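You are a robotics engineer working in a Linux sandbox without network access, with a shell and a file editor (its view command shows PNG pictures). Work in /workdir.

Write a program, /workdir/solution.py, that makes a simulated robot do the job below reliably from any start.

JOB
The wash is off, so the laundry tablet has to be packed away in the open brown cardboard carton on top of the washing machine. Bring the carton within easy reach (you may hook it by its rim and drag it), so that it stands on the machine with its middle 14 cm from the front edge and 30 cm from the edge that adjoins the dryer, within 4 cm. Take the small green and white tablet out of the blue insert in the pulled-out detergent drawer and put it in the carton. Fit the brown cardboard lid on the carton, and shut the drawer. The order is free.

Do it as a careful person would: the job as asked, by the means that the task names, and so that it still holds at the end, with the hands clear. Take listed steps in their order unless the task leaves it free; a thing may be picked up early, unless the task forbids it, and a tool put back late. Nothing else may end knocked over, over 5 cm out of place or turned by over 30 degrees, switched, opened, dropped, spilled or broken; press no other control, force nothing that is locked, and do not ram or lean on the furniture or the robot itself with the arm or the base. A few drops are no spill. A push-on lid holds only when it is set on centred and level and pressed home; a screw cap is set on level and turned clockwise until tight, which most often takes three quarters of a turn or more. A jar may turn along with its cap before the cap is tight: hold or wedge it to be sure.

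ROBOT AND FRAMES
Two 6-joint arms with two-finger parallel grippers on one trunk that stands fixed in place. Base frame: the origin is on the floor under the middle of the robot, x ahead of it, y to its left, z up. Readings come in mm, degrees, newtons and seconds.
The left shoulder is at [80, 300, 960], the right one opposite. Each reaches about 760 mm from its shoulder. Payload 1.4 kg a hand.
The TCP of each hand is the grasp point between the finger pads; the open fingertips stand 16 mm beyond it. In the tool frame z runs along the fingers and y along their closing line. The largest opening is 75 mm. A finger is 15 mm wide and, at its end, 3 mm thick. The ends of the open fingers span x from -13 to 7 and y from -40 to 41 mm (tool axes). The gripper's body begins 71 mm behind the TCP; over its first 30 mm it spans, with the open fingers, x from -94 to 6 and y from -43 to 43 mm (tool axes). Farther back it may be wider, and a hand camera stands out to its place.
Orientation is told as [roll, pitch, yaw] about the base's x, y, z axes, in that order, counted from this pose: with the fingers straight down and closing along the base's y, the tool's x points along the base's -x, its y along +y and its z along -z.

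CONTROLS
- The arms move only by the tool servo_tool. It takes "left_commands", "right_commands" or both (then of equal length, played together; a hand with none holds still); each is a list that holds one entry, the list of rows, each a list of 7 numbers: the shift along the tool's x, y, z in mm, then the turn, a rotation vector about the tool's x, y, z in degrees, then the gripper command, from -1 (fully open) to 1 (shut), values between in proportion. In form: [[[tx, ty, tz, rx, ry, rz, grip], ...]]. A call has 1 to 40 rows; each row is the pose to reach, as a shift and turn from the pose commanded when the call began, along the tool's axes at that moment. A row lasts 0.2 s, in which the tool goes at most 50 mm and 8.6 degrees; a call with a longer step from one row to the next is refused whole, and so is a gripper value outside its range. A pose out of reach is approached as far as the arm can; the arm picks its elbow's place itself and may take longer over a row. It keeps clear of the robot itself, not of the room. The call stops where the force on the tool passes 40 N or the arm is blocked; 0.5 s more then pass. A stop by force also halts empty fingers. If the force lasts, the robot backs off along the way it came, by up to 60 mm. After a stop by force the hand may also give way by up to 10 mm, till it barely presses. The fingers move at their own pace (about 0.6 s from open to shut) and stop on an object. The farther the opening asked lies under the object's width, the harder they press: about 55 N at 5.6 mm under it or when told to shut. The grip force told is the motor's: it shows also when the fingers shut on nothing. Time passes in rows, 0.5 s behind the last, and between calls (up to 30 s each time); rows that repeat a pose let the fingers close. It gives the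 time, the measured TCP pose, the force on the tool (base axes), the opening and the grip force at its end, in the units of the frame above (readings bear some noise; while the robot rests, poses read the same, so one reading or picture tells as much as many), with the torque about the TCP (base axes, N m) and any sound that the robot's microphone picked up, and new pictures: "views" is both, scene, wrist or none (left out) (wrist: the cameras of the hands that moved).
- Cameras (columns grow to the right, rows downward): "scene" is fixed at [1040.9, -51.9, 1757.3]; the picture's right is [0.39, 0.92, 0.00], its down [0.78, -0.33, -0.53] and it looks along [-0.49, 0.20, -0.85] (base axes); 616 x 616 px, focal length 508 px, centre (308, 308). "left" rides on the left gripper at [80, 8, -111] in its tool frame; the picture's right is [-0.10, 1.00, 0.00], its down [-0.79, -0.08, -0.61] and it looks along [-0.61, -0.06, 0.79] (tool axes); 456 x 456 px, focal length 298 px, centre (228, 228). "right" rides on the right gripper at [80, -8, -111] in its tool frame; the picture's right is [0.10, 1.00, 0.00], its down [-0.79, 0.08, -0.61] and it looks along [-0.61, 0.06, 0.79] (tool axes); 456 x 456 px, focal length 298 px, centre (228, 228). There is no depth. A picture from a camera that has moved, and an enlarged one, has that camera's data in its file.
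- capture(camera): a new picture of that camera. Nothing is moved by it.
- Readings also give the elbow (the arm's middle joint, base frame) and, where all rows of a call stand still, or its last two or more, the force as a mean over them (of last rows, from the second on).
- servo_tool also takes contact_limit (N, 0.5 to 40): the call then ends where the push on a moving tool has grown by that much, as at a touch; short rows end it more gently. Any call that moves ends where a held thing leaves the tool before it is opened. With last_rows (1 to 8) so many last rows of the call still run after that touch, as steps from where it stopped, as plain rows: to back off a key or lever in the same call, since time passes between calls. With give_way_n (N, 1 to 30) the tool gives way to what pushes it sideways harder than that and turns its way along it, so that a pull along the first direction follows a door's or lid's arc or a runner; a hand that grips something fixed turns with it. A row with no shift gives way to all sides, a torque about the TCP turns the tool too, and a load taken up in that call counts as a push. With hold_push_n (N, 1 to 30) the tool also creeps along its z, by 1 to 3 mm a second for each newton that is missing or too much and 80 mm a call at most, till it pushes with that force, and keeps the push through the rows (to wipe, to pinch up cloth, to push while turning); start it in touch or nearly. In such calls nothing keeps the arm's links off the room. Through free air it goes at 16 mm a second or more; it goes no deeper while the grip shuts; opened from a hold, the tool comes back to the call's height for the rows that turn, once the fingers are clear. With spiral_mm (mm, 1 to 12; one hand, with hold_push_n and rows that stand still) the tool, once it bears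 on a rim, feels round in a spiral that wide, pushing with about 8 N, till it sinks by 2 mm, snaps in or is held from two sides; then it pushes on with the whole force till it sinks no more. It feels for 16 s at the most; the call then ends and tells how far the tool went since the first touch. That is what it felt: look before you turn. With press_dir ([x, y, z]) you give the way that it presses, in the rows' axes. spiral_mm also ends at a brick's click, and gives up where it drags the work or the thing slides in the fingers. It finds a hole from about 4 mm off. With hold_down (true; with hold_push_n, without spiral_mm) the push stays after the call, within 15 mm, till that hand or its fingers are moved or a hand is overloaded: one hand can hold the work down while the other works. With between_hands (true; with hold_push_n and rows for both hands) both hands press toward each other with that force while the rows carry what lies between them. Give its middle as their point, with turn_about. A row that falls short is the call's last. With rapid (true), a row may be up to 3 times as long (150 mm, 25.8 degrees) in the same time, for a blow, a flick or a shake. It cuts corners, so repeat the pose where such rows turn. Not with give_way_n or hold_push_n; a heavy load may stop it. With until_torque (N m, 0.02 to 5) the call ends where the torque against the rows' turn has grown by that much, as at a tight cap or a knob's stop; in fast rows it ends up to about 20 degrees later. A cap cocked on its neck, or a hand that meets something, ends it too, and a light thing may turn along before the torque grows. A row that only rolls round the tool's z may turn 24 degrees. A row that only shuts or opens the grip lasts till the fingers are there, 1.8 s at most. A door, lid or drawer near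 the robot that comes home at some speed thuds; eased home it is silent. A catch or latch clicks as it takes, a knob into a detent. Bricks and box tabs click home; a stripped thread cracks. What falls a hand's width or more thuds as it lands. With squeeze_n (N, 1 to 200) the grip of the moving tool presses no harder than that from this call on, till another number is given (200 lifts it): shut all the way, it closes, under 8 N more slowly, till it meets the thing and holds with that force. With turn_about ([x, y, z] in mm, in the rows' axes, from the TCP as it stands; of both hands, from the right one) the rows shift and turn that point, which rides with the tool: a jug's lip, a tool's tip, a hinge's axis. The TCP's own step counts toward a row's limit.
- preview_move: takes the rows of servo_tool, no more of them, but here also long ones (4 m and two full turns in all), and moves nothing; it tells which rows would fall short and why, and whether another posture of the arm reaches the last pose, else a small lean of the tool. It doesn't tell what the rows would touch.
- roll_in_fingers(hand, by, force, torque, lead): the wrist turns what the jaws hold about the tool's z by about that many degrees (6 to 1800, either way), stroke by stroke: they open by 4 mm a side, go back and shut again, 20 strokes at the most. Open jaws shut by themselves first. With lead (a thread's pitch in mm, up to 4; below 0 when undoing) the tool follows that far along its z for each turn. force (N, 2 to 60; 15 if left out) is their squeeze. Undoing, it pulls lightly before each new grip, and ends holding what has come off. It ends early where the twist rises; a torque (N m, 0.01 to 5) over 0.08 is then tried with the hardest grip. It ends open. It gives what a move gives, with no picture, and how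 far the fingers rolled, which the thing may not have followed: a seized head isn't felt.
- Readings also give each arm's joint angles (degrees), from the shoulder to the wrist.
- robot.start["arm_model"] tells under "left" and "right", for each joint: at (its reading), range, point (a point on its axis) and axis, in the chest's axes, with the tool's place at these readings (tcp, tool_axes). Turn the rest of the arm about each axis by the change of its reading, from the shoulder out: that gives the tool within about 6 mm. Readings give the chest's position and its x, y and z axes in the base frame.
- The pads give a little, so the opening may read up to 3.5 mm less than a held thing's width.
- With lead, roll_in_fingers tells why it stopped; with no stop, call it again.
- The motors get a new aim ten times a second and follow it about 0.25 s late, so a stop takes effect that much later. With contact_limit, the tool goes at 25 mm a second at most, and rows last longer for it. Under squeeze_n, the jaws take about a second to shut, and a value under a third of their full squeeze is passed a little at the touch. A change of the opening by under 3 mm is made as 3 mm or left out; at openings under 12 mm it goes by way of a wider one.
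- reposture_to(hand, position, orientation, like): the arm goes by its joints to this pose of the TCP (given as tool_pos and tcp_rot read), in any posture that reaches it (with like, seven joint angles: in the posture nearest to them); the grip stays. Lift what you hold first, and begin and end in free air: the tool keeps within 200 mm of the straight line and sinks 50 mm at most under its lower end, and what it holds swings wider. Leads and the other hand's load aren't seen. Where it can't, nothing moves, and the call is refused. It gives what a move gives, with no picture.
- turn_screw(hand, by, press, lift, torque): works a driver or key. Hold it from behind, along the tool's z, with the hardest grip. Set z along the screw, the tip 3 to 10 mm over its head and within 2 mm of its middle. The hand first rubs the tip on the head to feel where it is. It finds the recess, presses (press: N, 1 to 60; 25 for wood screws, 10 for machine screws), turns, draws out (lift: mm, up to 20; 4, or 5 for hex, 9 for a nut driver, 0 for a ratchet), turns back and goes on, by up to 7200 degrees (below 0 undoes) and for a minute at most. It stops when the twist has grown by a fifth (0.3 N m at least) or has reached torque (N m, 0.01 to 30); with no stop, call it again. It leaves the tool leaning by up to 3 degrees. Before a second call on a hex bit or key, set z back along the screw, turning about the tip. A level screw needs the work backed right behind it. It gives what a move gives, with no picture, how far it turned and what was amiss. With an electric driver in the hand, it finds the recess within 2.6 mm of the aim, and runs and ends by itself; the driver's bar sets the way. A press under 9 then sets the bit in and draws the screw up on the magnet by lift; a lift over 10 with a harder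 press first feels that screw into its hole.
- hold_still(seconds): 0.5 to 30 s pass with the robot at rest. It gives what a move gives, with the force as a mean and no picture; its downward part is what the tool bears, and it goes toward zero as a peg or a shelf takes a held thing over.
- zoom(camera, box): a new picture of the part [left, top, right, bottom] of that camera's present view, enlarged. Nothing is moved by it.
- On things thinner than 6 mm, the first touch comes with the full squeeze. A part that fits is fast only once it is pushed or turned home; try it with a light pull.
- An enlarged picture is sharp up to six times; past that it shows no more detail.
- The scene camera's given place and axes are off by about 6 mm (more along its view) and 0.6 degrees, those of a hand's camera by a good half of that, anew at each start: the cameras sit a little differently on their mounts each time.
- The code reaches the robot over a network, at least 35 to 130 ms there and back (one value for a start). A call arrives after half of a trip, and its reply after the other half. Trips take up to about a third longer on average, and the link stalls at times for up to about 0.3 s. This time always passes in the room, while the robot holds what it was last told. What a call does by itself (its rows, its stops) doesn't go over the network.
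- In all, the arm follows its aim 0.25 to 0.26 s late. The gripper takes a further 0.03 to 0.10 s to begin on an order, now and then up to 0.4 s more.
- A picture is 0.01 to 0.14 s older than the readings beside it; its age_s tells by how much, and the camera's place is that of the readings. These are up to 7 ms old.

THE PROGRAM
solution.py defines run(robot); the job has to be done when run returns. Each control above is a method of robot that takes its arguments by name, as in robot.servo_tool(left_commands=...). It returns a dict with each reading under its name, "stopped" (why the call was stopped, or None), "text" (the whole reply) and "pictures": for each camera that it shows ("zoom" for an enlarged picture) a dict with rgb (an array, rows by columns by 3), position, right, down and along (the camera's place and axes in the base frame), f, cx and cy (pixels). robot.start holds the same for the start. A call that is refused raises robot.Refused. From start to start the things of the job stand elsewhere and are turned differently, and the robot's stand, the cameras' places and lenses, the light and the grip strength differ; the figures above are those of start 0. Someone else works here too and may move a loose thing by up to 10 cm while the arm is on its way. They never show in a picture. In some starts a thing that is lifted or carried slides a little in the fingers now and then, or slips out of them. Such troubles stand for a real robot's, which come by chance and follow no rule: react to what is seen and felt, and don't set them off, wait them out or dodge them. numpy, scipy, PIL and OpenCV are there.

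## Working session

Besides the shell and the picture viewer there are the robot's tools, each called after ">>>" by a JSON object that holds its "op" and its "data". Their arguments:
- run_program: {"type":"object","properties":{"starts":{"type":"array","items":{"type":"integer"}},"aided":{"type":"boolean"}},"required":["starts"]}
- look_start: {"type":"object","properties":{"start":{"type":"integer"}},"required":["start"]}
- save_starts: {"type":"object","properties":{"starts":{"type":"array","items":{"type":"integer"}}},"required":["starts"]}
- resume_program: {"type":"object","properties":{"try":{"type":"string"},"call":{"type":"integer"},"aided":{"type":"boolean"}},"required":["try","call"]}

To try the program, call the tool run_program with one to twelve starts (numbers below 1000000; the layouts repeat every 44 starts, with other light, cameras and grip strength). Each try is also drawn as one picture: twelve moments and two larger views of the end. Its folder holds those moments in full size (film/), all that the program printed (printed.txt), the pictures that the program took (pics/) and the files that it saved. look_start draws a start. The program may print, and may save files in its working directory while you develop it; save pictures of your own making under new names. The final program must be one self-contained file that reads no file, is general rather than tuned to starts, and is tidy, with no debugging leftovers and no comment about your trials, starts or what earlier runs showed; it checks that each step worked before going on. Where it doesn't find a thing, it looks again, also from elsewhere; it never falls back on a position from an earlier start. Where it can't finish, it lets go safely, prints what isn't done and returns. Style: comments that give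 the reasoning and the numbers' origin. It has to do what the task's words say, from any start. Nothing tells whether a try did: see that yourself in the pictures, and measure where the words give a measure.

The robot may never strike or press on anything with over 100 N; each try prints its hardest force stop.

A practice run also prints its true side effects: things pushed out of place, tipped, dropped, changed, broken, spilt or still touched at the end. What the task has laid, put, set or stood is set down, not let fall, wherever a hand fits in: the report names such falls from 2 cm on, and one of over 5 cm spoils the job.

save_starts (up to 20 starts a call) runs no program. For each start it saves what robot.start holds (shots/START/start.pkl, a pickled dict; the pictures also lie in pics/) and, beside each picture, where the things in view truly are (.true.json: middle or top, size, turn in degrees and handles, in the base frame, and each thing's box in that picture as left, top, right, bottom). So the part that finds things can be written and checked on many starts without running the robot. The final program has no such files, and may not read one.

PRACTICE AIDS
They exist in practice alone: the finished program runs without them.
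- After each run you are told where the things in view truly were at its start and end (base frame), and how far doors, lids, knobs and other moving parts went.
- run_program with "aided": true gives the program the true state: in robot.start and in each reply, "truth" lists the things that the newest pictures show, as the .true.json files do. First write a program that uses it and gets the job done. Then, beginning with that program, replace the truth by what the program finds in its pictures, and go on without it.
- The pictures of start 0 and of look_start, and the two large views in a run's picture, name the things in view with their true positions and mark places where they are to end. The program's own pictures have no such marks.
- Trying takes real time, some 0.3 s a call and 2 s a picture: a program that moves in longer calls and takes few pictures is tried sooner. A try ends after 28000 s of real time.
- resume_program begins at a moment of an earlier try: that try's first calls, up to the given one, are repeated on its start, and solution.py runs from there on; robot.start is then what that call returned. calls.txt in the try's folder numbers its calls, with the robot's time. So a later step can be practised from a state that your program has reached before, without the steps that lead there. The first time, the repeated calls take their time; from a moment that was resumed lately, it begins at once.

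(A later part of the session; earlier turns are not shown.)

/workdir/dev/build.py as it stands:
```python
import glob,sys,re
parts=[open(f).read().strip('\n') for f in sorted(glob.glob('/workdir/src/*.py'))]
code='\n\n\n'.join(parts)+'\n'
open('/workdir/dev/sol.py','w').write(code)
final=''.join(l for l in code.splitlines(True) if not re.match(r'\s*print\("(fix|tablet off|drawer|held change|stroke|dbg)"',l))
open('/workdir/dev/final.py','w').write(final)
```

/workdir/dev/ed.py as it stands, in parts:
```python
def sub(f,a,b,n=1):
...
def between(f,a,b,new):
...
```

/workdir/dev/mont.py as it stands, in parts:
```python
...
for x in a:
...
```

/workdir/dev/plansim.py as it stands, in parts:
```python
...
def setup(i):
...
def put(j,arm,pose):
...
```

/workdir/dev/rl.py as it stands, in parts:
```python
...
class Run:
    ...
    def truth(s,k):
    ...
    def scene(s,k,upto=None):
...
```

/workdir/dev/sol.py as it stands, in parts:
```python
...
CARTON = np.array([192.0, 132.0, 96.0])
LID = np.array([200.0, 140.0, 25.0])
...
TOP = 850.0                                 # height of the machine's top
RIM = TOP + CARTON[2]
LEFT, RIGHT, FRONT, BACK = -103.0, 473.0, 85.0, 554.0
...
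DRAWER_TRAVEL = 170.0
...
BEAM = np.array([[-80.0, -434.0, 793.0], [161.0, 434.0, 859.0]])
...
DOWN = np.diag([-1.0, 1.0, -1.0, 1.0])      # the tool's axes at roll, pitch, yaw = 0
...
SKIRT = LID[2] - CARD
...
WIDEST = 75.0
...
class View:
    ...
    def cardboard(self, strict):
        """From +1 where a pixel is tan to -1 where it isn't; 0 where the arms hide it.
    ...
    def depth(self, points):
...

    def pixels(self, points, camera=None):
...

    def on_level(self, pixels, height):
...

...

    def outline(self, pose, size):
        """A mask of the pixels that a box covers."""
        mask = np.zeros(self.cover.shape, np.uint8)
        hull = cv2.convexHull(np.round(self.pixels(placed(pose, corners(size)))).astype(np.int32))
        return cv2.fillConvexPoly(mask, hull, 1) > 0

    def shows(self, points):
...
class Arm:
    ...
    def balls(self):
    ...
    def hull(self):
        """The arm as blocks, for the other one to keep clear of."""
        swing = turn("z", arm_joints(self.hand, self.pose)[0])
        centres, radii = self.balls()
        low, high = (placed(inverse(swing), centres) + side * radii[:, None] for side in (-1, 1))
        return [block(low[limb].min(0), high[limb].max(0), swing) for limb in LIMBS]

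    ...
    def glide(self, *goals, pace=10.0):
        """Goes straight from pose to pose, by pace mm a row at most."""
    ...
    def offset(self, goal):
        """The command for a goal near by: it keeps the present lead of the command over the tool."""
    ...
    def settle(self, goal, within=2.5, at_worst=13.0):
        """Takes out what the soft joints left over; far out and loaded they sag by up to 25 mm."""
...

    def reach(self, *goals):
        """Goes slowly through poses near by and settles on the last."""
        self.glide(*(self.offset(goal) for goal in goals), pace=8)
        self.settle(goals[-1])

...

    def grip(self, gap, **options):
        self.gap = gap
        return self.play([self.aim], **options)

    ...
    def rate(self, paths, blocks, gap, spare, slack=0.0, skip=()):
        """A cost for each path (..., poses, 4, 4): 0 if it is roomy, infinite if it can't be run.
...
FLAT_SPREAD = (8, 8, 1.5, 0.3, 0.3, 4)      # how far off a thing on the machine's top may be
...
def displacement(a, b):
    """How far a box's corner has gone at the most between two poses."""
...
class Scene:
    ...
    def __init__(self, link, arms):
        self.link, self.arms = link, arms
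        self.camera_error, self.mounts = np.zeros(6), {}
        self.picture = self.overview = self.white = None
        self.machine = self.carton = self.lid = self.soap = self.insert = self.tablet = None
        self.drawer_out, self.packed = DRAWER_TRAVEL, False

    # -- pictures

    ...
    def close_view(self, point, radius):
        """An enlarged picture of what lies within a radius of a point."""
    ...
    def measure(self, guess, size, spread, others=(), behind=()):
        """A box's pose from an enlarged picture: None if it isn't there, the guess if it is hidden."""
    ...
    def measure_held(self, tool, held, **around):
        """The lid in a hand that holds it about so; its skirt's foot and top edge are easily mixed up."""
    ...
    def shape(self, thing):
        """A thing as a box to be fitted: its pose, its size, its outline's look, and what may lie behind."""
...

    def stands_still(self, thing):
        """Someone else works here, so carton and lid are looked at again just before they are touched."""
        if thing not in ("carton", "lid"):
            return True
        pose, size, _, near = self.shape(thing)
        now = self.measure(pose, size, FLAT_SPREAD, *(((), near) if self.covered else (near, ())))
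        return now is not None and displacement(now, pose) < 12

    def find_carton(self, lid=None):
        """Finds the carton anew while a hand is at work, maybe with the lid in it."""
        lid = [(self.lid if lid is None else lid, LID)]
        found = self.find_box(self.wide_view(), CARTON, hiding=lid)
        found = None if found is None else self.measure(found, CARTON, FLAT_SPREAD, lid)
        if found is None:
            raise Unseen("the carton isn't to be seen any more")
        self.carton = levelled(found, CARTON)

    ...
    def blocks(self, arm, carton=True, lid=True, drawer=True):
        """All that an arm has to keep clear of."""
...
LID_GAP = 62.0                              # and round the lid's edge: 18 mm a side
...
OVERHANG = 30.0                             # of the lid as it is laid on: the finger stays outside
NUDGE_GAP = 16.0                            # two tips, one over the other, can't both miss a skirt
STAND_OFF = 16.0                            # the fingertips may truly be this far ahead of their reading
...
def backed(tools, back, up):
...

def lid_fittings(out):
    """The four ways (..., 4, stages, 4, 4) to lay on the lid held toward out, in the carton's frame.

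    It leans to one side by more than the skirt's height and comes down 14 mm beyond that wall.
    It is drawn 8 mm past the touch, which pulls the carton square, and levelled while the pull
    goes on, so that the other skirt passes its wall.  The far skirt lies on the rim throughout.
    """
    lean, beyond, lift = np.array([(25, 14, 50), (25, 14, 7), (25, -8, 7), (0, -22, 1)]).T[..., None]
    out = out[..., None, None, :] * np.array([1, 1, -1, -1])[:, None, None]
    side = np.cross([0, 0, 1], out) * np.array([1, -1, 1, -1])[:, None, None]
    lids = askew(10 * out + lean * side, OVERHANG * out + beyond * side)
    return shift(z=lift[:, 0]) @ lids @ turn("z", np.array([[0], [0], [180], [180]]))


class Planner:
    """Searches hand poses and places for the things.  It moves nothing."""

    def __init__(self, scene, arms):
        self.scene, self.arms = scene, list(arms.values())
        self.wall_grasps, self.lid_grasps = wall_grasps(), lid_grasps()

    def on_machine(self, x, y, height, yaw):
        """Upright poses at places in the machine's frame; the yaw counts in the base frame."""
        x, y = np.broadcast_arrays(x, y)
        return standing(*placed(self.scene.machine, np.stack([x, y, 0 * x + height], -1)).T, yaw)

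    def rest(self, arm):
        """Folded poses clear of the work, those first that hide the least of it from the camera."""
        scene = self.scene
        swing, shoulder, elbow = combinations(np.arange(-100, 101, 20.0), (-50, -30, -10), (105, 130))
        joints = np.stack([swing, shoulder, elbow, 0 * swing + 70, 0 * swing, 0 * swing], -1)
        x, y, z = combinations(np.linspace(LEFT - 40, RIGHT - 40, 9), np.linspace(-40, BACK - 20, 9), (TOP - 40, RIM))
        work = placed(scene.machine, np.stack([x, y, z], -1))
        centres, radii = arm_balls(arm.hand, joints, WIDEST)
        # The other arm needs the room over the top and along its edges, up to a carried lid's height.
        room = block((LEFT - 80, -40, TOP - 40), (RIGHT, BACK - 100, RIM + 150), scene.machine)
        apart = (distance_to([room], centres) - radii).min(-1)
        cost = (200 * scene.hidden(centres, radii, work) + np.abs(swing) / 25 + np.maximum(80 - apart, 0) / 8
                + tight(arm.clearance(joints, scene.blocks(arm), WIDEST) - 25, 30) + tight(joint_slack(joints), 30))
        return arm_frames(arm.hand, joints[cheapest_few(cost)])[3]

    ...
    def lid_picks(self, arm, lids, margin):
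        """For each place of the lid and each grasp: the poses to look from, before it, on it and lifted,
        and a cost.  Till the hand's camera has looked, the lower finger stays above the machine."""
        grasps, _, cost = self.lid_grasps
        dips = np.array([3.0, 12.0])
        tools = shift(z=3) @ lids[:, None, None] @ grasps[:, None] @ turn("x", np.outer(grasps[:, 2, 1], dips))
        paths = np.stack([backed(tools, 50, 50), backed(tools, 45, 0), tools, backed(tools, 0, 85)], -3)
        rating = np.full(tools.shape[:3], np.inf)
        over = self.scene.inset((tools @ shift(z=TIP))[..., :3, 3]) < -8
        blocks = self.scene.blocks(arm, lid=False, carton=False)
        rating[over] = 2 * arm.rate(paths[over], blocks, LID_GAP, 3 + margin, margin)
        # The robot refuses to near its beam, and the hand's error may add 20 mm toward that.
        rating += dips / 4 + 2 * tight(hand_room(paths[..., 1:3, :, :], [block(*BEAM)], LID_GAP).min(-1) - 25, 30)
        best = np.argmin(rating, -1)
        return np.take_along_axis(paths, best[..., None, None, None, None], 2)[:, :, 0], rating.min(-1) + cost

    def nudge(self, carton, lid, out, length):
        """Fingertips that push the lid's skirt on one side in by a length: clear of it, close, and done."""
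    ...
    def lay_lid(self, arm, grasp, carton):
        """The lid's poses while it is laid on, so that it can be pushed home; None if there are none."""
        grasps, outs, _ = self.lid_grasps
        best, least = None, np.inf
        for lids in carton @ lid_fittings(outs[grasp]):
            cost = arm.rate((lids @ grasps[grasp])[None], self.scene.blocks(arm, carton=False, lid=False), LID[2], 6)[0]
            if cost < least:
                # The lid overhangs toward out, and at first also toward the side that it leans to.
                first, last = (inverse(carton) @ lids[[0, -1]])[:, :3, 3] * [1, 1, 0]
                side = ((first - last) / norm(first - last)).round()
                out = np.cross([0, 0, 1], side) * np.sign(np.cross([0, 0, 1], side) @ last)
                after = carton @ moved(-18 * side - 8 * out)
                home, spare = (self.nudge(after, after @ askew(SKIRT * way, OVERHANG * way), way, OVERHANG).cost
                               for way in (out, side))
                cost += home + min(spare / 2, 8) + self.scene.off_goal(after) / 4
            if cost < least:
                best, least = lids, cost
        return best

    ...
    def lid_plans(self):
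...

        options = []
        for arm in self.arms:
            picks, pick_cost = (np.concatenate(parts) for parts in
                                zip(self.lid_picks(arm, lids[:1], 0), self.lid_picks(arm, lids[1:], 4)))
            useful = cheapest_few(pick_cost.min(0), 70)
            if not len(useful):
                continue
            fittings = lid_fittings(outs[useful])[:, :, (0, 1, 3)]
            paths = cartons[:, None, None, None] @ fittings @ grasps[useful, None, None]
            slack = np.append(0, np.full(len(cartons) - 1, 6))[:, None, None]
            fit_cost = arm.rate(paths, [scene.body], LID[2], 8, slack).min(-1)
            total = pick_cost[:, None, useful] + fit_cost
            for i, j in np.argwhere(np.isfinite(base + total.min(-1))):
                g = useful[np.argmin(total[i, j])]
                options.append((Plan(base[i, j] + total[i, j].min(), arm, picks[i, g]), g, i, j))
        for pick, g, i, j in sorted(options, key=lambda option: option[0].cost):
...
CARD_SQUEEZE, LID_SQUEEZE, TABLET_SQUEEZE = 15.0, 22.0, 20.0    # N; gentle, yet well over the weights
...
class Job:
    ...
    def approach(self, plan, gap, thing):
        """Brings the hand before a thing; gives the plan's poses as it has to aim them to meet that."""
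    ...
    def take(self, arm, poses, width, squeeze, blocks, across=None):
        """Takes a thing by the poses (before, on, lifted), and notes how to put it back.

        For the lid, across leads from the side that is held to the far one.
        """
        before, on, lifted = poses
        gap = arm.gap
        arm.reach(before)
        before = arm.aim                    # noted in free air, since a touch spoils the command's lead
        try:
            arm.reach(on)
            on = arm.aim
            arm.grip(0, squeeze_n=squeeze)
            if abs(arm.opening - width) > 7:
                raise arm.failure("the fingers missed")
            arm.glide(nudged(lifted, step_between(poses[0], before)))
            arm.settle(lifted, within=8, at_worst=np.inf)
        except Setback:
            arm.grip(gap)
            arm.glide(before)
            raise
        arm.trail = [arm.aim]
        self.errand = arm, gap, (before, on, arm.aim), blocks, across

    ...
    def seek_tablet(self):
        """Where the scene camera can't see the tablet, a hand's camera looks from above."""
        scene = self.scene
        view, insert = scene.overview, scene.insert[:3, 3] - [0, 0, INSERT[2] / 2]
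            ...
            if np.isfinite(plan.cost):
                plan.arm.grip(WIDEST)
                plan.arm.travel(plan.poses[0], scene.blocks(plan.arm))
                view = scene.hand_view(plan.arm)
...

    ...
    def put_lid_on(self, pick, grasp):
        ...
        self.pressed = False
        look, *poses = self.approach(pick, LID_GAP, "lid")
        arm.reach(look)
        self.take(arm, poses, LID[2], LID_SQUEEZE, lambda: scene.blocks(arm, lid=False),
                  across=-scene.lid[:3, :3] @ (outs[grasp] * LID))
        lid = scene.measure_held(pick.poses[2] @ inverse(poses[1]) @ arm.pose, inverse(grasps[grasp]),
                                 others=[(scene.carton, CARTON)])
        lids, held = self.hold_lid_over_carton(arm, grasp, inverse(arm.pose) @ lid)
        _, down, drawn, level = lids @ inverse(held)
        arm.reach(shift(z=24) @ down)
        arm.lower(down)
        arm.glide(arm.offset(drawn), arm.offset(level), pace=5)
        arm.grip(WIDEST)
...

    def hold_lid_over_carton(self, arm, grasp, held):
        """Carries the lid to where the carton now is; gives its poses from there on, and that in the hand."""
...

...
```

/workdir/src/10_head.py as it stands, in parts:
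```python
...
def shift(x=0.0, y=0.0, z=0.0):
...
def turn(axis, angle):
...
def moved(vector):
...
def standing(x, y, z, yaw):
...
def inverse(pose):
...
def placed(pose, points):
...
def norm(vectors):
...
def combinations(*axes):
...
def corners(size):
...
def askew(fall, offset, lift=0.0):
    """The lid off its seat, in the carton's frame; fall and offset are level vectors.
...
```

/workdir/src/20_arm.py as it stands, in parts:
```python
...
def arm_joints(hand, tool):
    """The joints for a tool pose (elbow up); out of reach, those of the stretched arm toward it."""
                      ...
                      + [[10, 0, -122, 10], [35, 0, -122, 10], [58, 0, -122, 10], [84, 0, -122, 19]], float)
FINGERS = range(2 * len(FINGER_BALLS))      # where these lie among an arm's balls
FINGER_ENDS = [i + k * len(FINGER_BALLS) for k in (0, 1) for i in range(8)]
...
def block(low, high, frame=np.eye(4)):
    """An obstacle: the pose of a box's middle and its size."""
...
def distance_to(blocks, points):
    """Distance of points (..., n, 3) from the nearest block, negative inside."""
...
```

```bash
cd /workdir/dev; for s in 206 210; do grep -n "put_lid_on.approach.hand_view" ../runs/038_start$s/trace.txt | cut -c1-60; grep -B9 -A3 "^# Setback.*force" ../runs/038_start$s/trace.txt | cut -c1-230 | head -14; done; python3 mont.py 038_start205 134 038_start206 $(grep "put_lid_on.approach.hand_view" ../runs/038_start206/trace.txt | cut -d' ' -f1) 038_start210 $(grep "put_lid_on.approach.hand_view" ../runs/038_start210/trace.txt | cut -d' ' -f1) 035_start91 143 036_start137 171 038_start207 114 -n 4
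```

```text
126:114 put_lid_on.approach.hand_view 
170:153 put_lid_on.approach.hand_view 
116 put_lid_on.reach.settle.glide.play r x2 t161.9 [277.2, 272.6, 945.9] [-77.4, -0.3, 176.3] F[0.7, -0.3, -2.3] gap 61.8 0.0  
117 put_lid_on.reach.settle.glide.play r x1 t162.7 [278.1, 272.7, 949.1] [-77.7, -0.2, 175.9] F[2.0, 2.8, -3.9] gap 61.8 0.0  
118 put_lid_on.take.reach.glide.play r x7 t164.6 [278.3, 276.3, 911.2] [-78.9, 0.2, 175.9] F[-1.5, -3.2, 1.9] gap 61.8 0.0  
119 put_lid_on.take.reach.settle.glide.play r x2 t165.6 [280.2, 278.8, 910.9] [-79.8, 0.7, 175.6] F[-0.5, -1.4, 2.4] gap 61.8 0.1  
120 put_lid_on.take.reach.settle.glide.play r x2 t166.5 [279.7, 279.4, 909.9] [-79.9, 0.7, 175.7] F[-2.1, -4.5, 3.8] gap 61.5 0.1  
121 put_lid_on.take.reach.settle.glide.play r x1 t167.3 [279.1, 280.2, 909.5] [-79.8, 0.8, 175.9] F[-3.1, -8.9, 6.1] gap 61.5 0.0  
122 put_lid_on.take.reach.glide.play r x6 t169.3 [280.0, 324.0, 913.7] [-81.6, 1.1, 176.5] F[-0.6, -3.6, 2.0] gap 61.8 0.1 stopped in row 6 (right hand): the force on the tool passed its limit at 40 N (the readings are from after 
123 put_lid_on.take.grip.play r x1 t170.0 [279.5, 324.2, 914.0] [-81.6, 1.1, 176.5] F[-0.1, -0.8, 0.1] gap 61.8 0.2  ['stops so far: 1, the hardest at 40 N']
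124 put_lid_on.take.glide.play r x6 t171.8 [272.6, 277.0, 868.0] [-73.8, -1.5, 176.2] F[0.8, 4.5, -2.9] gap 61.8 0.1  ['stops so far: 1, the hardest at 40 N']
# Setback: stopped in row 6 (right hand): the force on the tool passed its limit at 40 N (the readings are from after the stop); the commanded pose is now the measured one
125 stand_back.travel.play r x29 t178.3 [303.1, -295.9, 1015.4] [-0.5, -14.1, 0.3] F[1.0, 0.5, -1.2] gap 61.8 0.1  ['stops so far: 1, the hardest at 40 N']
126 survey.wide_view 
127 survey.<genexpr>.find_apart.measure.close_view 
128:116 put_lid_on.approach.hand_view 
152:137 put_lid_on.approach.hand_view 
119 put_lid_on.reach.settle.glide.play r x1 t172.8 [281.5, 127.7, 942.3] [-77.4, -0.5, -169.9] F[0.3, 1.1, -2.3] gap 62.0 0.0  
120 put_lid_on.reach.settle.glide.play r x1 t173.6 [284.6, 128.7, 947.0] [-78.1, 0.1, -170.0] F[-1.3, -0.8, 0.8] gap 62.0 0.1  
121 put_lid_on.take.reach.glide.play r x7 t175.6 [283.2, 135.2, 905.7] [-79.0, 1.1, -169.7] F[-0.3, -3.9, 5.6] gap 62.0 0.0  
122 put_lid_on.take.reach.settle.glide.play r x1 t176.5 [283.2, 135.0, 905.3] [-79.2, 1.6, -169.6] F[-1.8, -3.1, 2.6] gap 61.8 0.0  
123 put_lid_on.take.reach.settle.glide.play r x1 t177.3 [283.0, 135.5, 904.4] [-79.6, 1.7, -169.6] F[-1.9, -3.5, 5.6] gap 61.6 0.1  
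124 put_lid_on.take.reach.settle.glide.play r x1 t178.2 [283.4, 135.7, 904.0] [-79.5, 1.5, -169.3] F[-3.9, -6.5, 7.0] gap 61.6 0.0  
125 put_lid_on.take.reach.glide.play r x6 t180.2 [284.0, 158.6, 908.2] [-81.0, 2.5, -169.2] F[-0.1, -0.7, -0.2] gap 62.0 0.0 stopped in row 6 (right hand): the force on the tool passed its limit at 40 N (the readings are from afte
126 put_lid_on.take.grip.play r x1 t181.1 [285.8, 158.3, 907.6] [-80.8, 2.5, -169.8] F[-0.7, -1.7, 1.6] gap 62.0 0.0  ['stops so far: 1, the hardest at 40 N']
127 put_lid_on.take.glide.play r x5 t182.7 [284.6, 144.8, 904.8] [-80.0, 2.7, -170.1] F[1.1, 5.0, 0.1] gap 61.6 0.1  ['stops so far: 1, the hardest at 40 N']
# Setback: stopped in row 6 (right hand): the force on the tool passed its limit at 40 N (the readings are from after the stop); the commanded pose is now the measured one
128 stand_back.travel.play r x27 t189.1 [296.1, -296.6, 1014.6] [-0.7, -13.7, -0.4] F[0.8, 1.1, -1.7] gap 62.0 0.0  ['stops so far: 1, the hardest at 40 N']
129 survey.wide_view 
130 survey.<genexpr>.find_apart.measure.close_view 
```

View /workdir/dev/m.png

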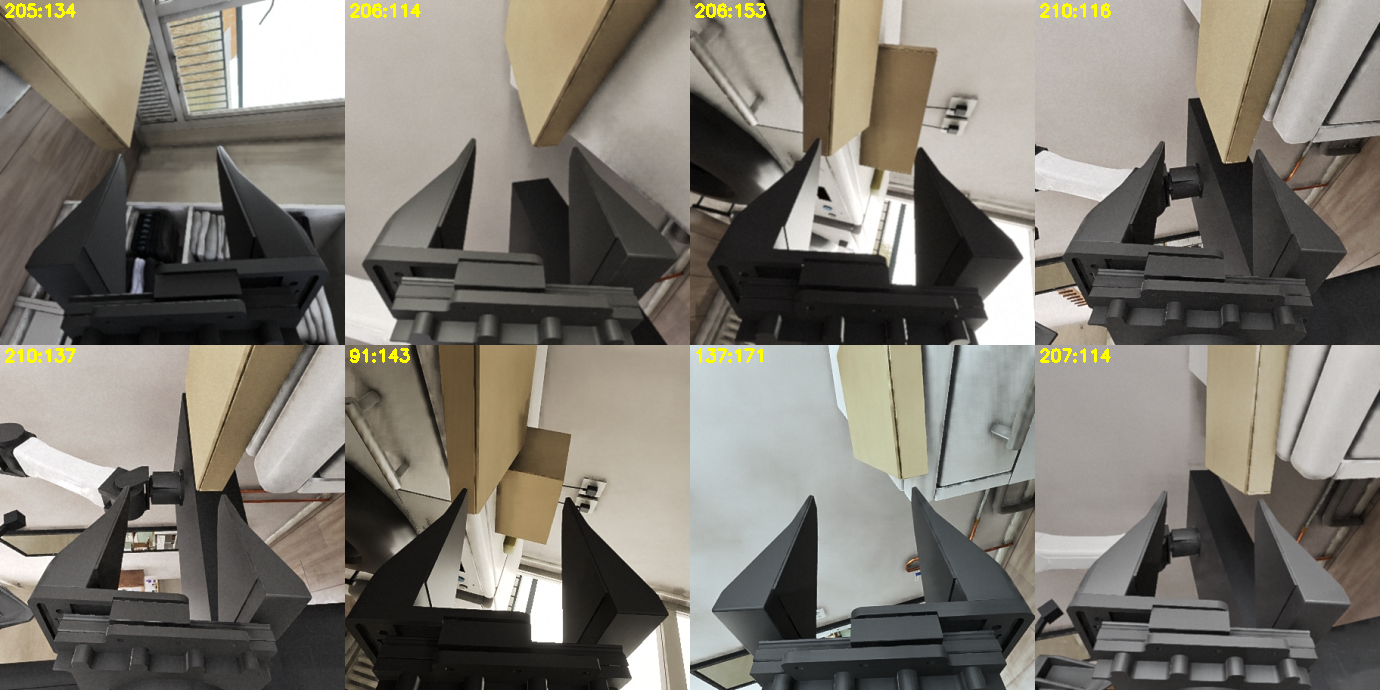

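```bash
cd /workdir/dev; cat > t39.py <<'E'
from rl import *
def pose(r,h):
    roll,pitch,yaw=r[h+'_tcp_rot']; return moved(r[h+'_tool_pos'])@turn('z',yaw)@turn('y',pitch)@turn('x',roll)@DOWN
for name,k,kf in (('038_start206',121,114),('038_start206',122,114),('038_start210',124,116),('038_start210',125,116),('038_start210',144,137),('038_start200',136,129)):
    R=Run(name); sc=R.scene(k+1); sc.link.readings=R.log[k-1][2]; T=R.truth(k)
    sc.carton=standing(*T['keepsake box']['centre'],T['keepsake box']['yaw']); sc.drawer_out=0
    fix=[l for l in R.lines[[j for j,l in enumerate(R.lines) if l.startswith(f'{kf} ')][0]:] if l.startswith('# fix')][0]
    fx=np.array(re.findall(r'-?\d+\.',fix.split('[')[1]),float)
    arm=sc.arms['right']; c,r=arm.balls()
    print(name,k,fx,arm.pose[:3,3],arm_joints('right',arm.pose).round(),'machine',sc.machine[:3,3].round(),R.lines[[j for j,l in enumerate(R.lines) if l.startswith(f'{k} ')][0]][:40])
    for i,b in enumerate(sc.blocks(arm,lid=False)):
        d=distance_to([b],c-fx)-r
        if d.min()<35: print('   block',i,'ball',d.argmin(),(c-fx)[d.argmin()].round(),d.min().round())
E
python3 t39.py; ls ../runs/038_start206/film ../runs/038_start206 | head -30;  python3 mont.py 038_start206 112 038_start210 114 -n 2
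```

```text
038_start206 121 [-11.   9.  24.] [279.1 280.2 909.5] [ 69.  47. 106. -52.  17. -94.] machine [406. -58.   0.] 121 put_lid_on.take.reach.settle.glide.p
   block 0 ball 2 [292. 269. 852.] 6.0
   block 4 ball 33 [207. 195. 872.] 17.0
038_start206 122 [-11.   9.  24.] [280.  324.  913.7] [ 70.  53.  93. -47.  16. -94.] machine [406. -58.   0.] 122 put_lid_on.take.reach.glide.play r x
   block 0 ball 2 [294. 314. 856.] 6.0
   block 4 ball 33 [209. 239. 873.] 19.0
038_start210 124 [-8.  6. 20.] [283.4 135.7 904. ] [  52.   33.  137.  -64.   47. -103.] machine [405.  43.   0.] 124 put_lid_on.take.reach.settle.glide.p
   block 0 ball 2 [295. 128. 850.] 2.0
   block 11 ball 2 [295. 128. 850.] 35.0
038_start210 125 [-8.  6. 20.] [284.  158.6 908.2] [  54.   35.  132.  -65.   46. -102.] machine [405.  43.   0.] 125 put_lid_on.take.reach.glide.play r x
   block 0 ball 6 [298. 126. 854.] -2.0
   block 11 ball 6 [298. 126. 854.] 34.0
038_start210 144 [-7.  4. 18.] [249.3 177.3 880.5] [ 54.  48. 125. -77.  61. -96.] machine [405.  43.   0.] 144 put_lid_on.take.reach.settle.glide.p
   block 0 ball 10 [276. 122. 822.] 14.0
   block 4 ball 13 [207.  86. 828.] 24.0
   block 11 ball 10 [276. 122. 822.] 33.0
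038_start200 136 [-14.   7.  23.] [321.7 211.1 893.2] [ 58.  43. 118. -58.  31. -97.] machine [456.  -8.   0.] 136 put_lid_on.take.reach.glide.play r x
   block 0 ball 10 [332. 145. 837.] 9.0
   block 8 ball 44 [ 216.  -78. 1022.] 27.0
../runs/038_start206:
calls.txt
film
film.png
log.pkl
notes.txt
pics
printed.txt
solution.py
states.pkl
trace.txt

../runs/038_start206/film:
00_0s.png
01_26s.png
02_45s.png
03_84s.png
04_101s.png
05_138s.png
06_167s.png
07_218s.png
08_255s.png
09_301s.png
10_320s.png
11_342s.pngTraceback (most recent call last):
  File "/workdir/dev/mont.py", line 8, in <module>
    p=list(L[int(x)-1][2]['pictures'].values())[0]
      ~~~~~~~~~~~~~~~~~~~~~~~~~~~~~~~~~~~~~~~~~^^^
IndexError: list index out of range
```

```bash
cd /workdir/dev; cp -r ../src src_038; cat ed.py; cat > e1.py <<'E'
from ed import *
sub(M,'''        """The arm as blocks, for the other one to keep clear of."""
        swing = turn("z", arm_joints(self.hand, self.pose)[0])
        centres, radii = self.balls()
        low, high = (placed(inverse(swing), centres) + side * radii[:, None] for side in (-1, 1))''',
'''        """The arm as blocks, for the other one to keep clear of; the robot won't let that within 50 mm."""
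        swing = turn("z", arm_joints(self.hand, self.pose)[0])
        centres, radii = self.balls()
        low, high = (placed(inverse(swing), centres) + side * (radii[:, None] + 50) for side in (-1, 1))''')
between(M,'    def reach(self, *goals):','    def grip(self','''    def reach(self, *goals, **limits):
        """Goes slowly through poses near by and settles on the last."""
        self.glide(*(self.offset(goal) for goal in goals), pace=8)
        self.settle(goals[-1], **limits)

''')
sub(A,'''FINGERS = range(''','''FINGER_CORNERS = np.array([[-6, 0, 15.5], [7, 0, 15.5], [7, 2.3, 15.5], [-6, 2.3, 15.5],
                           [-47, 0, -45], [8, 0, -45], [8, 15, -45], [-47, 15, -45]])
FINGERS = range(''')
sub(V,'''    def outline(self, pose, size):
        """A mask of the pixels that a box covers."""
        mask = np.zeros(self.cover.shape, np.uint8)
        hull = cv2.convexHull(np.round(self.pixels(placed(pose, corners(size)))).astype(np.int32))
        return cv2.fillConvexPoly(mask, hull, 1) > 0
''','''    def silhouette(self, points):
        """A mask of the pixels that a convex body with these corners covers."""
        hull = cv2.convexHull(np.round(self.pixels(points)).astype(np.int32))
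        return cv2.fillConvexPoly(np.zeros(self.cover.shape, np.uint8), hull, 1) > 0

    def outline(self, pose, size):
        return self.silhouette(placed(pose, corners(size)))
''')
between(S,'    def stands_still(self, thing):','    def find_carton(self','''    def finger_error(self, tool, gap):
        """How far beside a pose the fingers truly are, seen from above as grey on the lid's tan top.

        The hand's camera sees the lid nearly edge on, so it tells heights well but distances badly.
        A poor match gives no correction.
        """
        fingers = [placed(tool, (FINGER_CORNERS + [0, gap / 2, 0]) * [1, side, 1]) for side in (-1, 1)]
        tip = min((finger[0] for finger in fingers), key=lambda corner: corner[2])
        view = self.close_view(tip, 100)
        view.cover[:] = np.inf
        model = np.float32(view.silhouette(fingers[0]) | view.silhouette(fingers[1]))
        near = np.any([view.outline(moved(finger[0]), [70, 70, 0]) for finger in fingers], 0)
        grey = -view.cardboard(1.0) * (near & view.outline(self.lid @ shift(z=LID[2] / 2), (LID - 8) * [1, 1, 0]))
        reach = int(24 * view.focal / view.depth(tip))
        match = cv2.matchTemplate(np.pad(np.float32(grey), reach), model, cv2.TM_CCORR).ravel()
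        steps = np.stack(combinations(*2 * [np.arange(-reach, reach + 1)])[::-1], -1)
        best = np.argmax(match - 0.15 * norm(steps) ** 2)
        error = view.on_level(view.pixels(tip) + steps[best], tip[2]) - tip
        print("dbg finger", error.round(1), round(match[best] / ((grey > 0).sum() + 1), 2))
        return error * (match[best] > 0.6 * (grey > 0).sum())

    def stands_still(self, thing):
        """Someone else works here, so carton and lid are looked at again just before they are touched."""
        if thing not in ("carton", "lid"):
            return True
        pose, size, _, near = self.shape(thing)
        if any(displacement(pose, place) < 12 for place in self.left_places):
            return True                     # found there again, so that alarm was false
        now = self.measure(pose, size, FLAT_SPREAD, *(((), near) if self.covered else (near, ())))
        if now is not None and displacement(now, pose) < 12:
            return True
        self.left_places = [pose, pose @ turn("z", 180)]
        return False

''')
sub(S,'''        self.drawer_out, self.packed = DRAWER_TRAVEL, False
''','''        self.drawer_out, self.packed = DRAWER_TRAVEL, False
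        self.left_places = []               # where a thing last seemed to be gone from
''')
sub(P,'''        """For each place of the lid and each grasp: the poses to look from, before it, on it and lifted,
        and a cost.  Till the hand's camera has looked, the lower finger stays above the machine."""''',
'''        """For each place of the lid and each grasp: the poses to look from, to be seen over the lid, before
        it, on it and lifted; and a cost.  Till both cameras have looked, the fingers stay above the machine."""''')
sub(P,'''        paths = np.stack([backed(tools, 50, 50), backed(tools, 45, 0), tools, backed(tools, 0, 85)], -3)
''','''        inward = lids[:, None, None, :3, 3] - tools[..., :3, 3]
        shown = moved(22 * inward / norm(inward)[..., None]) @ backed(tools, 0, 62)
        paths = np.stack([backed(tools, 50, 50), shown, backed(tools, 45, 0), tools, backed(tools, 0, 85)], -3)
''')
sub(P,'paths[..., 1:3, :, :], [block(*BEAM)]','paths[..., 2:4, :, :], [block(*BEAM)]')
between(P,'def lid_fittings(out):','class Planner','''def lid_fittings(out):
    """The four ways (..., 4, stages, 4, 4) to lay on the lid held toward out, in the carton's frame.

    It leans to one side by more than the skirt's height and comes down 14 mm beyond that wall, till
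    its far skirt has surely met the rim.  It is tilted down about that, so that the side skirt gets
    a deep hold, and drawn 8 mm past the touch, which pulls the carton square.  Then it is levelled
    while the pull goes on, so that the other skirt passes its wall.
    """
    lean, beyond, fall, lift = np.array(FITTING).T[..., None]
    out = out[..., None, None, :] * np.array([1, 1, -1, -1])[:, None, None]
    side = np.cross([0, 0, 1], out) * np.array([1, -1, 1, -1])[:, None, None]
    lids = askew(fall * out + lean * side, OVERHANG * out + beyond * side)
    return shift(z=lift[:, 0]) @ lids @ turn("z", np.array([[0], [0], [180], [180]]))


def fitting_sides(carton, lids):
    """For one such way, the carton's side that the lid overhangs, and that which it leans to at first."""
    first, last = (inverse(carton) @ lids[[0, -1]])[:, :3, 3] * [1, 1, 0]
    side = ((first - last) / norm(first - last)).round()
    return np.cross([0, 0, 1], side) * np.sign(np.cross([0, 0, 1], side) @ last), side


FITTING = [(26, 14, 10, 50), (26, 14, 10, 2), (26, 14, 18, 3), (26, -8, 18, 3), (0, -22, 19, 0)]


''')
sub(P,'''                # The lid overhangs toward out, and at first also toward the side that it leans to.
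                first, last = (inverse(carton) @ lids[[0, -1]])[:, :3, 3] * [1, 1, 0]
                side = ((first - last) / norm(first - last)).round()
                out = np.cross([0, 0, 1], side) * np.sign(np.cross([0, 0, 1], side) @ last)
''','''                out, side = fitting_sides(carton, lids)
''')
sub(P,'lid_fittings(outs[useful])[:, :, (0, 1, 3)]','lid_fittings(outs[useful])[:, :, ::2]')
between(J,'        look, *poses = self.approach(pick, LID_GAP, "lid")','        arm.grip(WIDEST)\n        arm.trail = []','''        poses = self.approach(pick, LID_GAP, "lid")
        arm.reach(*poses[:2])
        poses = moved(-scene.finger_error(pick.poses[0] @ inverse(poses[0]) @ arm.pose, arm.opening)) @ poses
        arm.reach(poses[0])
        self.take(arm, poses[2:], LID[2], LID_SQUEEZE, lambda: scene.blocks(arm, lid=False),
                  across=-scene.lid[:3, :3] @ (outs[grasp] * LID))
        lid = scene.measure_held(pick.poses[0] @ inverse(poses[0]) @ arm.pose, inverse(grasps[grasp]),
                                 others=[(scene.carton, CARTON)])
        lids, held = self.hold_lid_over_carton(arm, grasp, inverse(arm.pose) @ lid)
        self.lay_lid(arm, lids, held)
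''')
sub(J,'''    def hold_lid_over_carton(''','''    def lay_lid(self, arm, lids, held):
        """The camera tells heights least well, so the rim's is taken from where the far skirt meets it."""
        out, side = fitting_sides(self.scene.carton, lids)
        touch, *onward = lids[1:] @ inverse(held)
        foot = lids[1, :3, :3].T @ self.scene.carton[:3, :3] @ (side - out)
        foot = foot.round() * [1, 1, 0] * LID / 2 - [0, 0, LID[2] / 2]
        foot -= 18 * (lids[1, :3, :3].T @ self.scene.carton[:3, :3] @ side).round()
        arm.reach(shift(z=30) @ touch)
        arm.glide(arm.offset(touch), pace=5)
        rise = placed(arm.pose @ held, [foot])[0, 2] - RIM
        print("dbg rise", rise.round(1), (placed(lids[1], [foot])[0, 2] - RIM).round(1))
        arm.glide(*(arm.offset(shift(z=rise) @ pose) for pose in onward), pace=5)

    def hold_lid_over_carton(''')
sub(J,'''        arm.reach(before)
        before = arm.aim ''','''        arm.reach(before, at_worst=13 if across is None else 7)     # the lower finger may be on the machine's edge
        before = arm.aim ''')
E
python3 e1.py; python3 build.py; cat plansim.py; cat solution_wrap.py
```

```text
def sub(f,a,b,n=1):
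    f='/workdir/'+f; s=open(f).read(); assert s.count(a)>=1,(f,a); open(f,'w').write(s.replace(a,b,n))
def between(f,a,b,new):
    f='/workdir/'+f; s=open(f).read(); i=s.index(a); j=s.index(b,i) if b else len(s); open(f,'w').write(s[:i]+new+s[j:])
H,A,V,M,S,P,J=('src/'+n+'.py' for n in '10_head 20_arm 30_vision 40_motion 50_scene 60_plan 70_job'.split())
"ideal execution of the plans on the true layout"
import sys,time
from fake import *
def setup(i):
    r=Fake(i); j=Job(r); sc=j.scene; T=r.T
    t=T['laundry tablet']; sc.machine=standing(*t['centre'][:2],0,t['yaw']+90)
    P=lambda n:standing(*T[n]['centre'],T[n]['yaw'])
    sc.carton=levelled(P('keepsake box'),CARTON); sc.lid=levelled(P('keepsake box lid'),LID); sc.tablet=P('laundry tablet')
    sc.soap=(P('laundry soap bar'),SOAP) if 'laundry soap bar' in T else None
    sc.insert=sc.machine@shift(z=768); sc.overview=View(r.start['pictures']['scene'])
    j.link.readings=dict(r.start)
    return j
def put(j,arm,pose):
    e=Rotation.from_matrix((pose@inverse(DOWN))[:3,:3]).as_euler('xyz',degrees=True)
    j.link.readings[arm.hand+'_tool_pos']=pose[:3,3]; j.link.readings[arm.hand+'_tcp_rot']=e; arm.aim=pose
def desc(plan,k):
    p=plan.poses[k]; q=arm_joints(plan.arm.hand,p)
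    return f"{plan.arm.hand[0]} c{plan.cost:.0f} dip{np.degrees(np.arcsin(-p[2,2])):.0f} q{q[3:].round().astype(int).tolist()}"
def where(sc,p): return f"({sc.local(p[:3,3])[0]:.0f},{sc.local(p[:3,3])[1]:.0f},{wrapped(yaw_of(p)-yaw_of(sc.machine),180):.0f})"
def nud(j,arm,g):
    c=j.scene.carton; L=j.planner.lay_lid(arm,g,c); o=(inverse(c)@L[-1])[:2,3]; r=[]
    i=np.argmax(abs(o)); w0=np.sign(o[i])*np.eye(3)[i]; w1=np.cross([0,0,1],w0)
    for w in (w0,w1,-w1,-w0):
        p=j.planner.nudge(c,c@askew(SKIRT*w,12*w),w,20); r.append(f"{p.cost:.0f}")
    return f"fit{arm.rate((L@j.planner.lid_grasps[0][g])[None],j.scene.blocks(arm,carton=False,lid=False),25,6)[0]:.0f} N"+'/'.join(r)
def sim(i,noise=1):
    rng=np.random.default_rng(i); j=setup(i); sc=j.scene; out=[]; t0=time.time()
    for n in ('drag_carton','slide_lid','pack_tablet','shut_drawer','put_lid_on'): setattr(j,n,n)
    for a in j.arms.values(): put(j,a,j.planner.rest(a)[0])
    out.append(f"carton{where(sc,sc.carton)} lid{where(sc,sc.lid)} M{sc.machine[:2,3].round()}")
    def rough(p): return nudged(p,noise*rng.normal(size=6)*[3,3,0,0,0,2.5])
    for k in range(14):
        try: name,*a=j.next_step()
        except Setback as s: out.append('FAIL '+str(s)); break
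        if name=='drag_carton': sc.carton=rough(a[1][-1]); out.append(f"drag {len(a[1])} {where(sc,a[1][-1])} {desc(a[0],1)}")
        if name=='slide_lid': sc.lid=rough(a[1][-1]); out.append(f"slide {len(a[1])} {where(sc,a[1][-1])} {desc(a[0],1)}")
        if name=='pack_tablet' and len(a)>3:
            t=a[3][-1]@inverse(a[0].poses[-1])@sc.tablet; sc.tablet=rough(levelled(t,TABLET)); out.append(f"RELAY {where(sc,t)} {desc(a[0],-1)}"); continue
        if name=='pack_tablet': sc.packed=True; out.append(f"pick w{a[1]:.0f}+{a[2]} {desc(a[0],-1)} put {desc(j.planner.put_tablet(a[0].arm,sc.carton,a[1]+16),-1)}")
        if name=='shut_drawer':
            sc.drawer_out=0; out.append("drawer "+(desc(a[0],-1)+f" v{(sc.machine[:3,1]@a[0].poses[-1][:3,2]):.2f}" if a[0].arm else 'FAIL'))
        if name=='put_lid_on': out.append(f"LID {desc(a[0],2)} off {sc.off_goal(sc.carton):.0f} G{j.planner.lid_grasps[0][a[1]][:2,3].round()} {nud(j,a[0].arm,a[1])}"); break
    else: out.append('FAIL loop')
    print(i,f"{time.time()-t0:.0f}s",' | '.join(out),flush=True)
if __name__=='__main__':
    for i in eval(sys.argv[1]): sim(i)
import sys; sys.path.insert(0,'/workdir/dev'); from wrap import run
```

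```bash
cd /workdir/dev; cat > e1.py <<'E'
from ed import *
between(J,'        out, side = fitting_sides(self.scene.carton, lids)','    def hold_lid_over_carton(','''        carton = self.scene.carton
        out, side = fitting_sides(carton, lids)
        spot = placed(carton, [(side - out + [0, 0, 1]) * CARTON / 2 + OVERHANG * out])
        touch, *onward = lids[1:] @ inverse(held)
        arm.reach(shift(z=30) @ touch)
        arm.glide(arm.offset(touch), pace=5)
        rise = placed(arm.pose @ inverse(touch), spot)[0, 2] - RIM - PAST_TOUCH
        print("dbg rise", rise.round(1))
        arm.glide(*(arm.offset(shift(z=rise) @ pose) for pose in onward), pace=5)

''')
sub(P,'''NUDGE_GAP = 16.0 ''','''PAST_TOUCH = 10.0                           # it is lowered this far past where it should meet the rim
NUDGE_GAP = 16.0 ''')
E
python3 e1.py; python3 build.py; sed -i 's/LID {desc(a\[0\],2)}/LID {desc(a[0],3)}/' plansim.py; cat ps0.txt ps1.txt > ps_old.txt; export OMP_NUM_THREADS=1; (python3 plansim.py 'range(0,44,2)' > ps0.txt &  python3 plansim.py 'range(1,44,2)' > ps1.txt; wait); cat > pscmp.py <<'E'
import re
def load(*fs):
    d={}
    for f in fs:
        for l in open(f):
            m=re.search(r'LID (\w) c(\d+)',l)
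            if l[0].isdigit(): d[int(l.split()[0])]=(m.group(1)+m.group(2) if m else 'FAIL')+'/'+str(l.count('|'))
    return d
a,b=load('ps_old.txt'),load('ps0.txt','ps1.txt')
print('  '.join(f"{i}:{a.get(i)}>{b[i]}" for i in sorted(b)))
E
python3 pscmp.py
```

```text
0:r6/6>r6/6  1:r10/6>r9/8  2:r4/6>r4/6  3:r12/6>r15/6  4:r10/6>r20/6  5:l2/7>l2/7  6:r39/8>r66/6  7:r8/7>r64/7  8:r6/5>r7/5  9:r8/6>l42/5  10:r12/5>r13/6  11:r18/6>r63/8  12:r7/5>r7/5  13:r10/7>FAIL/3  14:l16/5>l16/5  15:l5/6>l9/6  16:r13/6>r78/6  17:r22/7>r7/8  18:r13/5>r13/5  19:r5/7>r5/7  20:r5/6>r4/7  21:l37/7>l156/6  22:l30/6>r5/6  23:r47/5>r64/7  24:r28/5>r6/6  25:r18/6>r77/7  26:r7/6>r7/6  27:l125/5>l224/5  28:r24/6>r21/6  29:l81/5>l165/6  30:r7/7>r7/7  31:r18/5>r64/5  32:r14/5>r69/5  33:r55/5>r59/5  34:r29/5>r31/5  35:r14/5>r6/8  36:r36/6>r45/6  37:r9/5>r4/6  38:r11/7>r8/8  39:r5/5>r5/5  40:r7/7>r7/6  41:r8/6>FAIL/2  42:r7/6>r7/6  43:r13/6>r6/7
```

```bash
cd /workdir/dev; cat > var.py <<'E'
"var.py NAME 'old=>new' ... : plansim on a variant of sol.py"
import sys,os,subprocess,shutil,re
name=sys.argv[1]; d='/tmp/var_'+name; os.makedirs(d,exist_ok=True)
s=open('/workdir/dev/sol.py').read()
for x in sys.argv[2:]:
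    a,b=x.split('=>'); assert a in s,a; s=s.replace(a,b)
open(d+'/sol.py','w').write(s)
ps=[subprocess.Popen([sys.executable,'-c',f"import sys; sys.path[:0]=['{d}','/workdir/dev']; import sol, plansim\nfor i in range({k},44,2): plansim.sim(i)"],stdout=open(f'{d}/p{k}.txt','w'),cwd=d,env=dict(os.environ,OMP_NUM_THREADS='1')) for k in (0,1)]
[p.wait() for p in ps]
r={}
for k in (0,1):
    for l in open(f'{d}/p{k}.txt'):
        m=re.search(r'LID (\w) c(\d+)',l)
        if l[0].isdigit(): r[int(l.split()[0])]=(int(m.group(2)) if m else 999,l.count('|'))
print(name,'steps',sum(v[1] for v in r.values()),'median',sorted(v[0] for v in r.values())[22],' '.join(f"{i}:{r[i][0]}" for i in sorted(r) if r[i][0]>35))
E
time (python3 var.py base '(radii[:, None] + 50)=>radii[:, None]' 'moved(22 * inward=>moved(0 * inward' '(26, 14, 18, 3), (26, -8, 18, 3), (0, -22, 19, 0)=>(25, 14, 10, 7), (25, -8, 10, 7), (0, -22, 10, 1)';  python3 var.py hull 'moved(22 * inward=>moved(0 * inward' '(26, 14, 18, 3), (26, -8, 18, 3), (0, -22, 19, 0)=>(25, 14, 10, 7), (25, -8, 10, 7), (0, -22, 10, 1)' )
```

```text
base steps 264 median 11 6:39 21:37 23:47 27:125 29:81 33:55 36:36
hull steps 261 median 13 6:69 7:64 9:38 11:63 13:999 15:999 16:78 21:37 23:64 25:77 27:125 29:81 31:64 32:69 33:55 36:43 41:999
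real	3m39.210s
user	6m6.361s
sys	0m53.852s
```

```bash
cd /workdir/dev; python3 var.py hover '(radii[:, None] + 50)=>radii[:, None]'  '(26, 14, 18, 3), (26, -8, 18, 3), (0, -22, 19, 0)=>(25, 14, 10, 7), (25, -8, 10, 7), (0, -22, 10, 1)';  python3 var.py fall 'moved(22 * inward=>moved(0 * inward' '(radii[:, None] + 50)=>radii[:, None]'
```

```text
hover steps 264 median 11 6:39 21:37 23:57 27:125 29:81 33:55 36:36
fall steps 258 median 12 6:66 21:156 23:49 27:224 29:165 33:59 35:37
```

```bash
cd /workdir/dev; for s in 213 205 208; do grep "survey.wide" ../runs/038_start$s/trace.txt | head -1 | cut -d' ' -f1; done; ls -d ../runs/03[5-6]*; python3 mont.py 038_start213 9 038_start205 9 036_start137 9 -n 3
```

```text
9
9
9
../runs/035_start111
../runs/035_start115
../runs/035_start117
../runs/035_start121
../runs/035_start124
../runs/035_start91
../runs/036_start134
../runs/036_start137
../runs/036_start138
../runs/036_start146
../runs/036_start153
../runs/036_start154
../runs/036_start155
../runs/036_start161
../runs/036_start165
../runs/036_start168
```

View /workdir/dev/m.png

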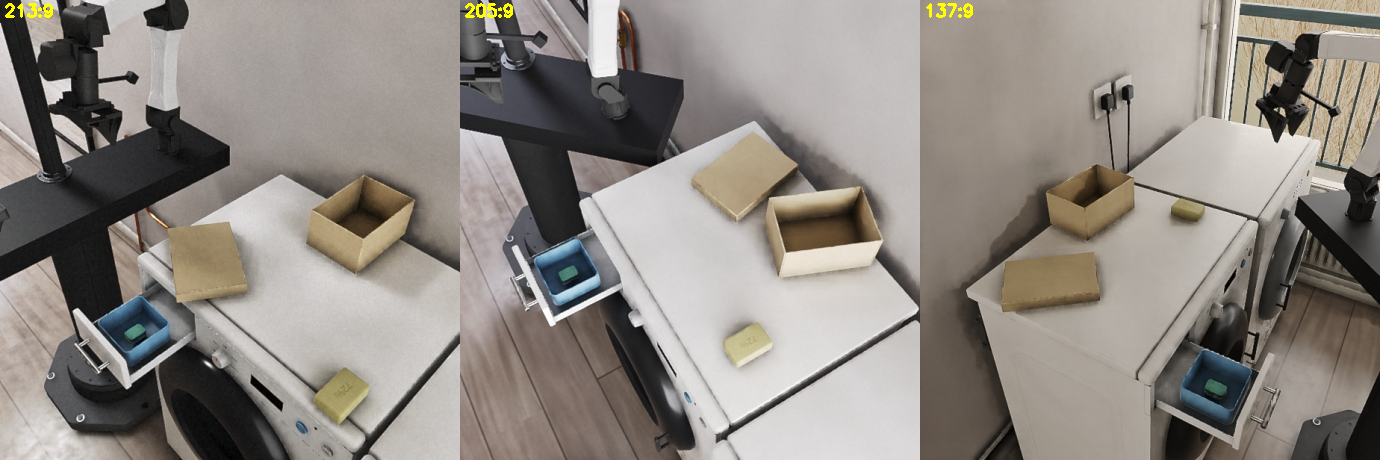

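```bash
cd /workdir/dev; cat > e1.py <<'E'
from ed import *
sub(P,'''FITTING = [(26, 14, 10, 50), (26, 14, 10, 2), (26, 14, 18, 3), (26, -8, 18, 3), (0, -22, 19, 0)]


''','')
sub(P,'def lid_fittings(out):','def lid_fittings(out, tilt=10):')
sub(P,'''    lean, beyond, fall, lift = np.array(FITTING).T[..., None]
''','''    lean, beyond, fall, over_rim = np.array([(25, 14, 10, 38), (25, 14, 10, -PAST_TOUCH), (25, 14, tilt, -1),
                                             (25, -8, tilt, -1), (0, -22, tilt, tilt - SKIRT)]).T[..., None]
''')
sub(P,'shift(z=lift[:, 0]) @ lids @','shift(z=(over_rim + SKIRT - fall)[:, 0]) @ lids @')
sub(P,'lid_fittings(outs[useful])[:, :, ::2]','lid_fittings(outs[useful])[:, :, (0, 1, 4)]')
sub(P,'''        for lids in carton @ lid_fittings(outs[grasp]):
            cost = arm.rate((lids @ grasps[grasp])[None], self.scene.blocks(arm, carton=False, lid=False), LID[2], 6)[0]
''','''        blocks = self.scene.blocks(arm, carton=False, lid=False)
        for tilt, way in itertools.product((18, 14, 10), range(4)):
            lids = carton @ lid_fittings(outs[grasp], tilt)[way]
            cost = arm.rate((lids @ grasps[grasp])[None], blocks, LID[2], 6)[0] - tilt
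''')
sub(P,'''                home, spare = (self.nudge(after, after @ askew(SKIRT * way, OVERHANG * way), way, OVERHANG).cost
                               for way in (out, side))''','''                home, spare = (self.nudge(after, after @ askew(SKIRT * low, OVERHANG * low), low, OVERHANG).cost
                               for low in (out, side))''')
sub(P,'(-50, -30, -10), (105, 130))','(-50, -30, -15), (80, 105, 130))')
sub(P,'''        # The other arm needs the room over the top and along its edges, up to a carried lid's height.
        room = block((LEFT - 80, -40, TOP - 40), (RIGHT, BACK - 100, RIM + 150), scene.machine)
        apart = (distance_to([room], centres) - radii).min(-1)
''','''        # The other arm needs the room over the top and along its edges, and that where its forearm crosses.
        rooms = [block((LEFT - 80, -40, TOP - 40), (RIGHT, BACK - 100, RIM + 150), scene.machine),
                 block((150, -250, TOP), (600, 250, RIM + 200))]
        apart = (distance_to(rooms, centres) - radii).min(-1)
''')
E
python3 e1.py; python3 build.py; python3 var.py all; cat > t40.py <<'E'
from plansim import *
import collections
c=collections.defaultdict(list)
for i in range(44):
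    j=setup(i); o=[]
    for a in j.arms.values():
        r=j.planner.rest(a); put(j,a,r[0]); o.append(tuple(arm_joints(a.hand,r[0])[:3].round().astype(int).tolist()))
    c[tuple(o)].append(i)
for k,v in c.items(): print(k,v)
E
python3 t40.py
```

```text
all steps 253 median 10 6:39 21:38 23:57 27:125 29:81 33:55 36:36
((20, -30, 80), (-20, -15, 80)) [0, 1, 3, 4, 6, 7, 8, 9, 10, 11, 12, 18, 19, 20, 21, 22, 23, 24, 25, 27, 28, 29, 30, 31, 33, 34, 36, 39, 40, 42, 43]
((0, -30, 80), (-20, -15, 80)) [2, 13, 16, 17, 26, 32, 35, 37, 38, 41]
((20, -15, 80), (-20, -30, 80)) [5, 14]
((20, -15, 80), (60, -30, 80)) [15]
```

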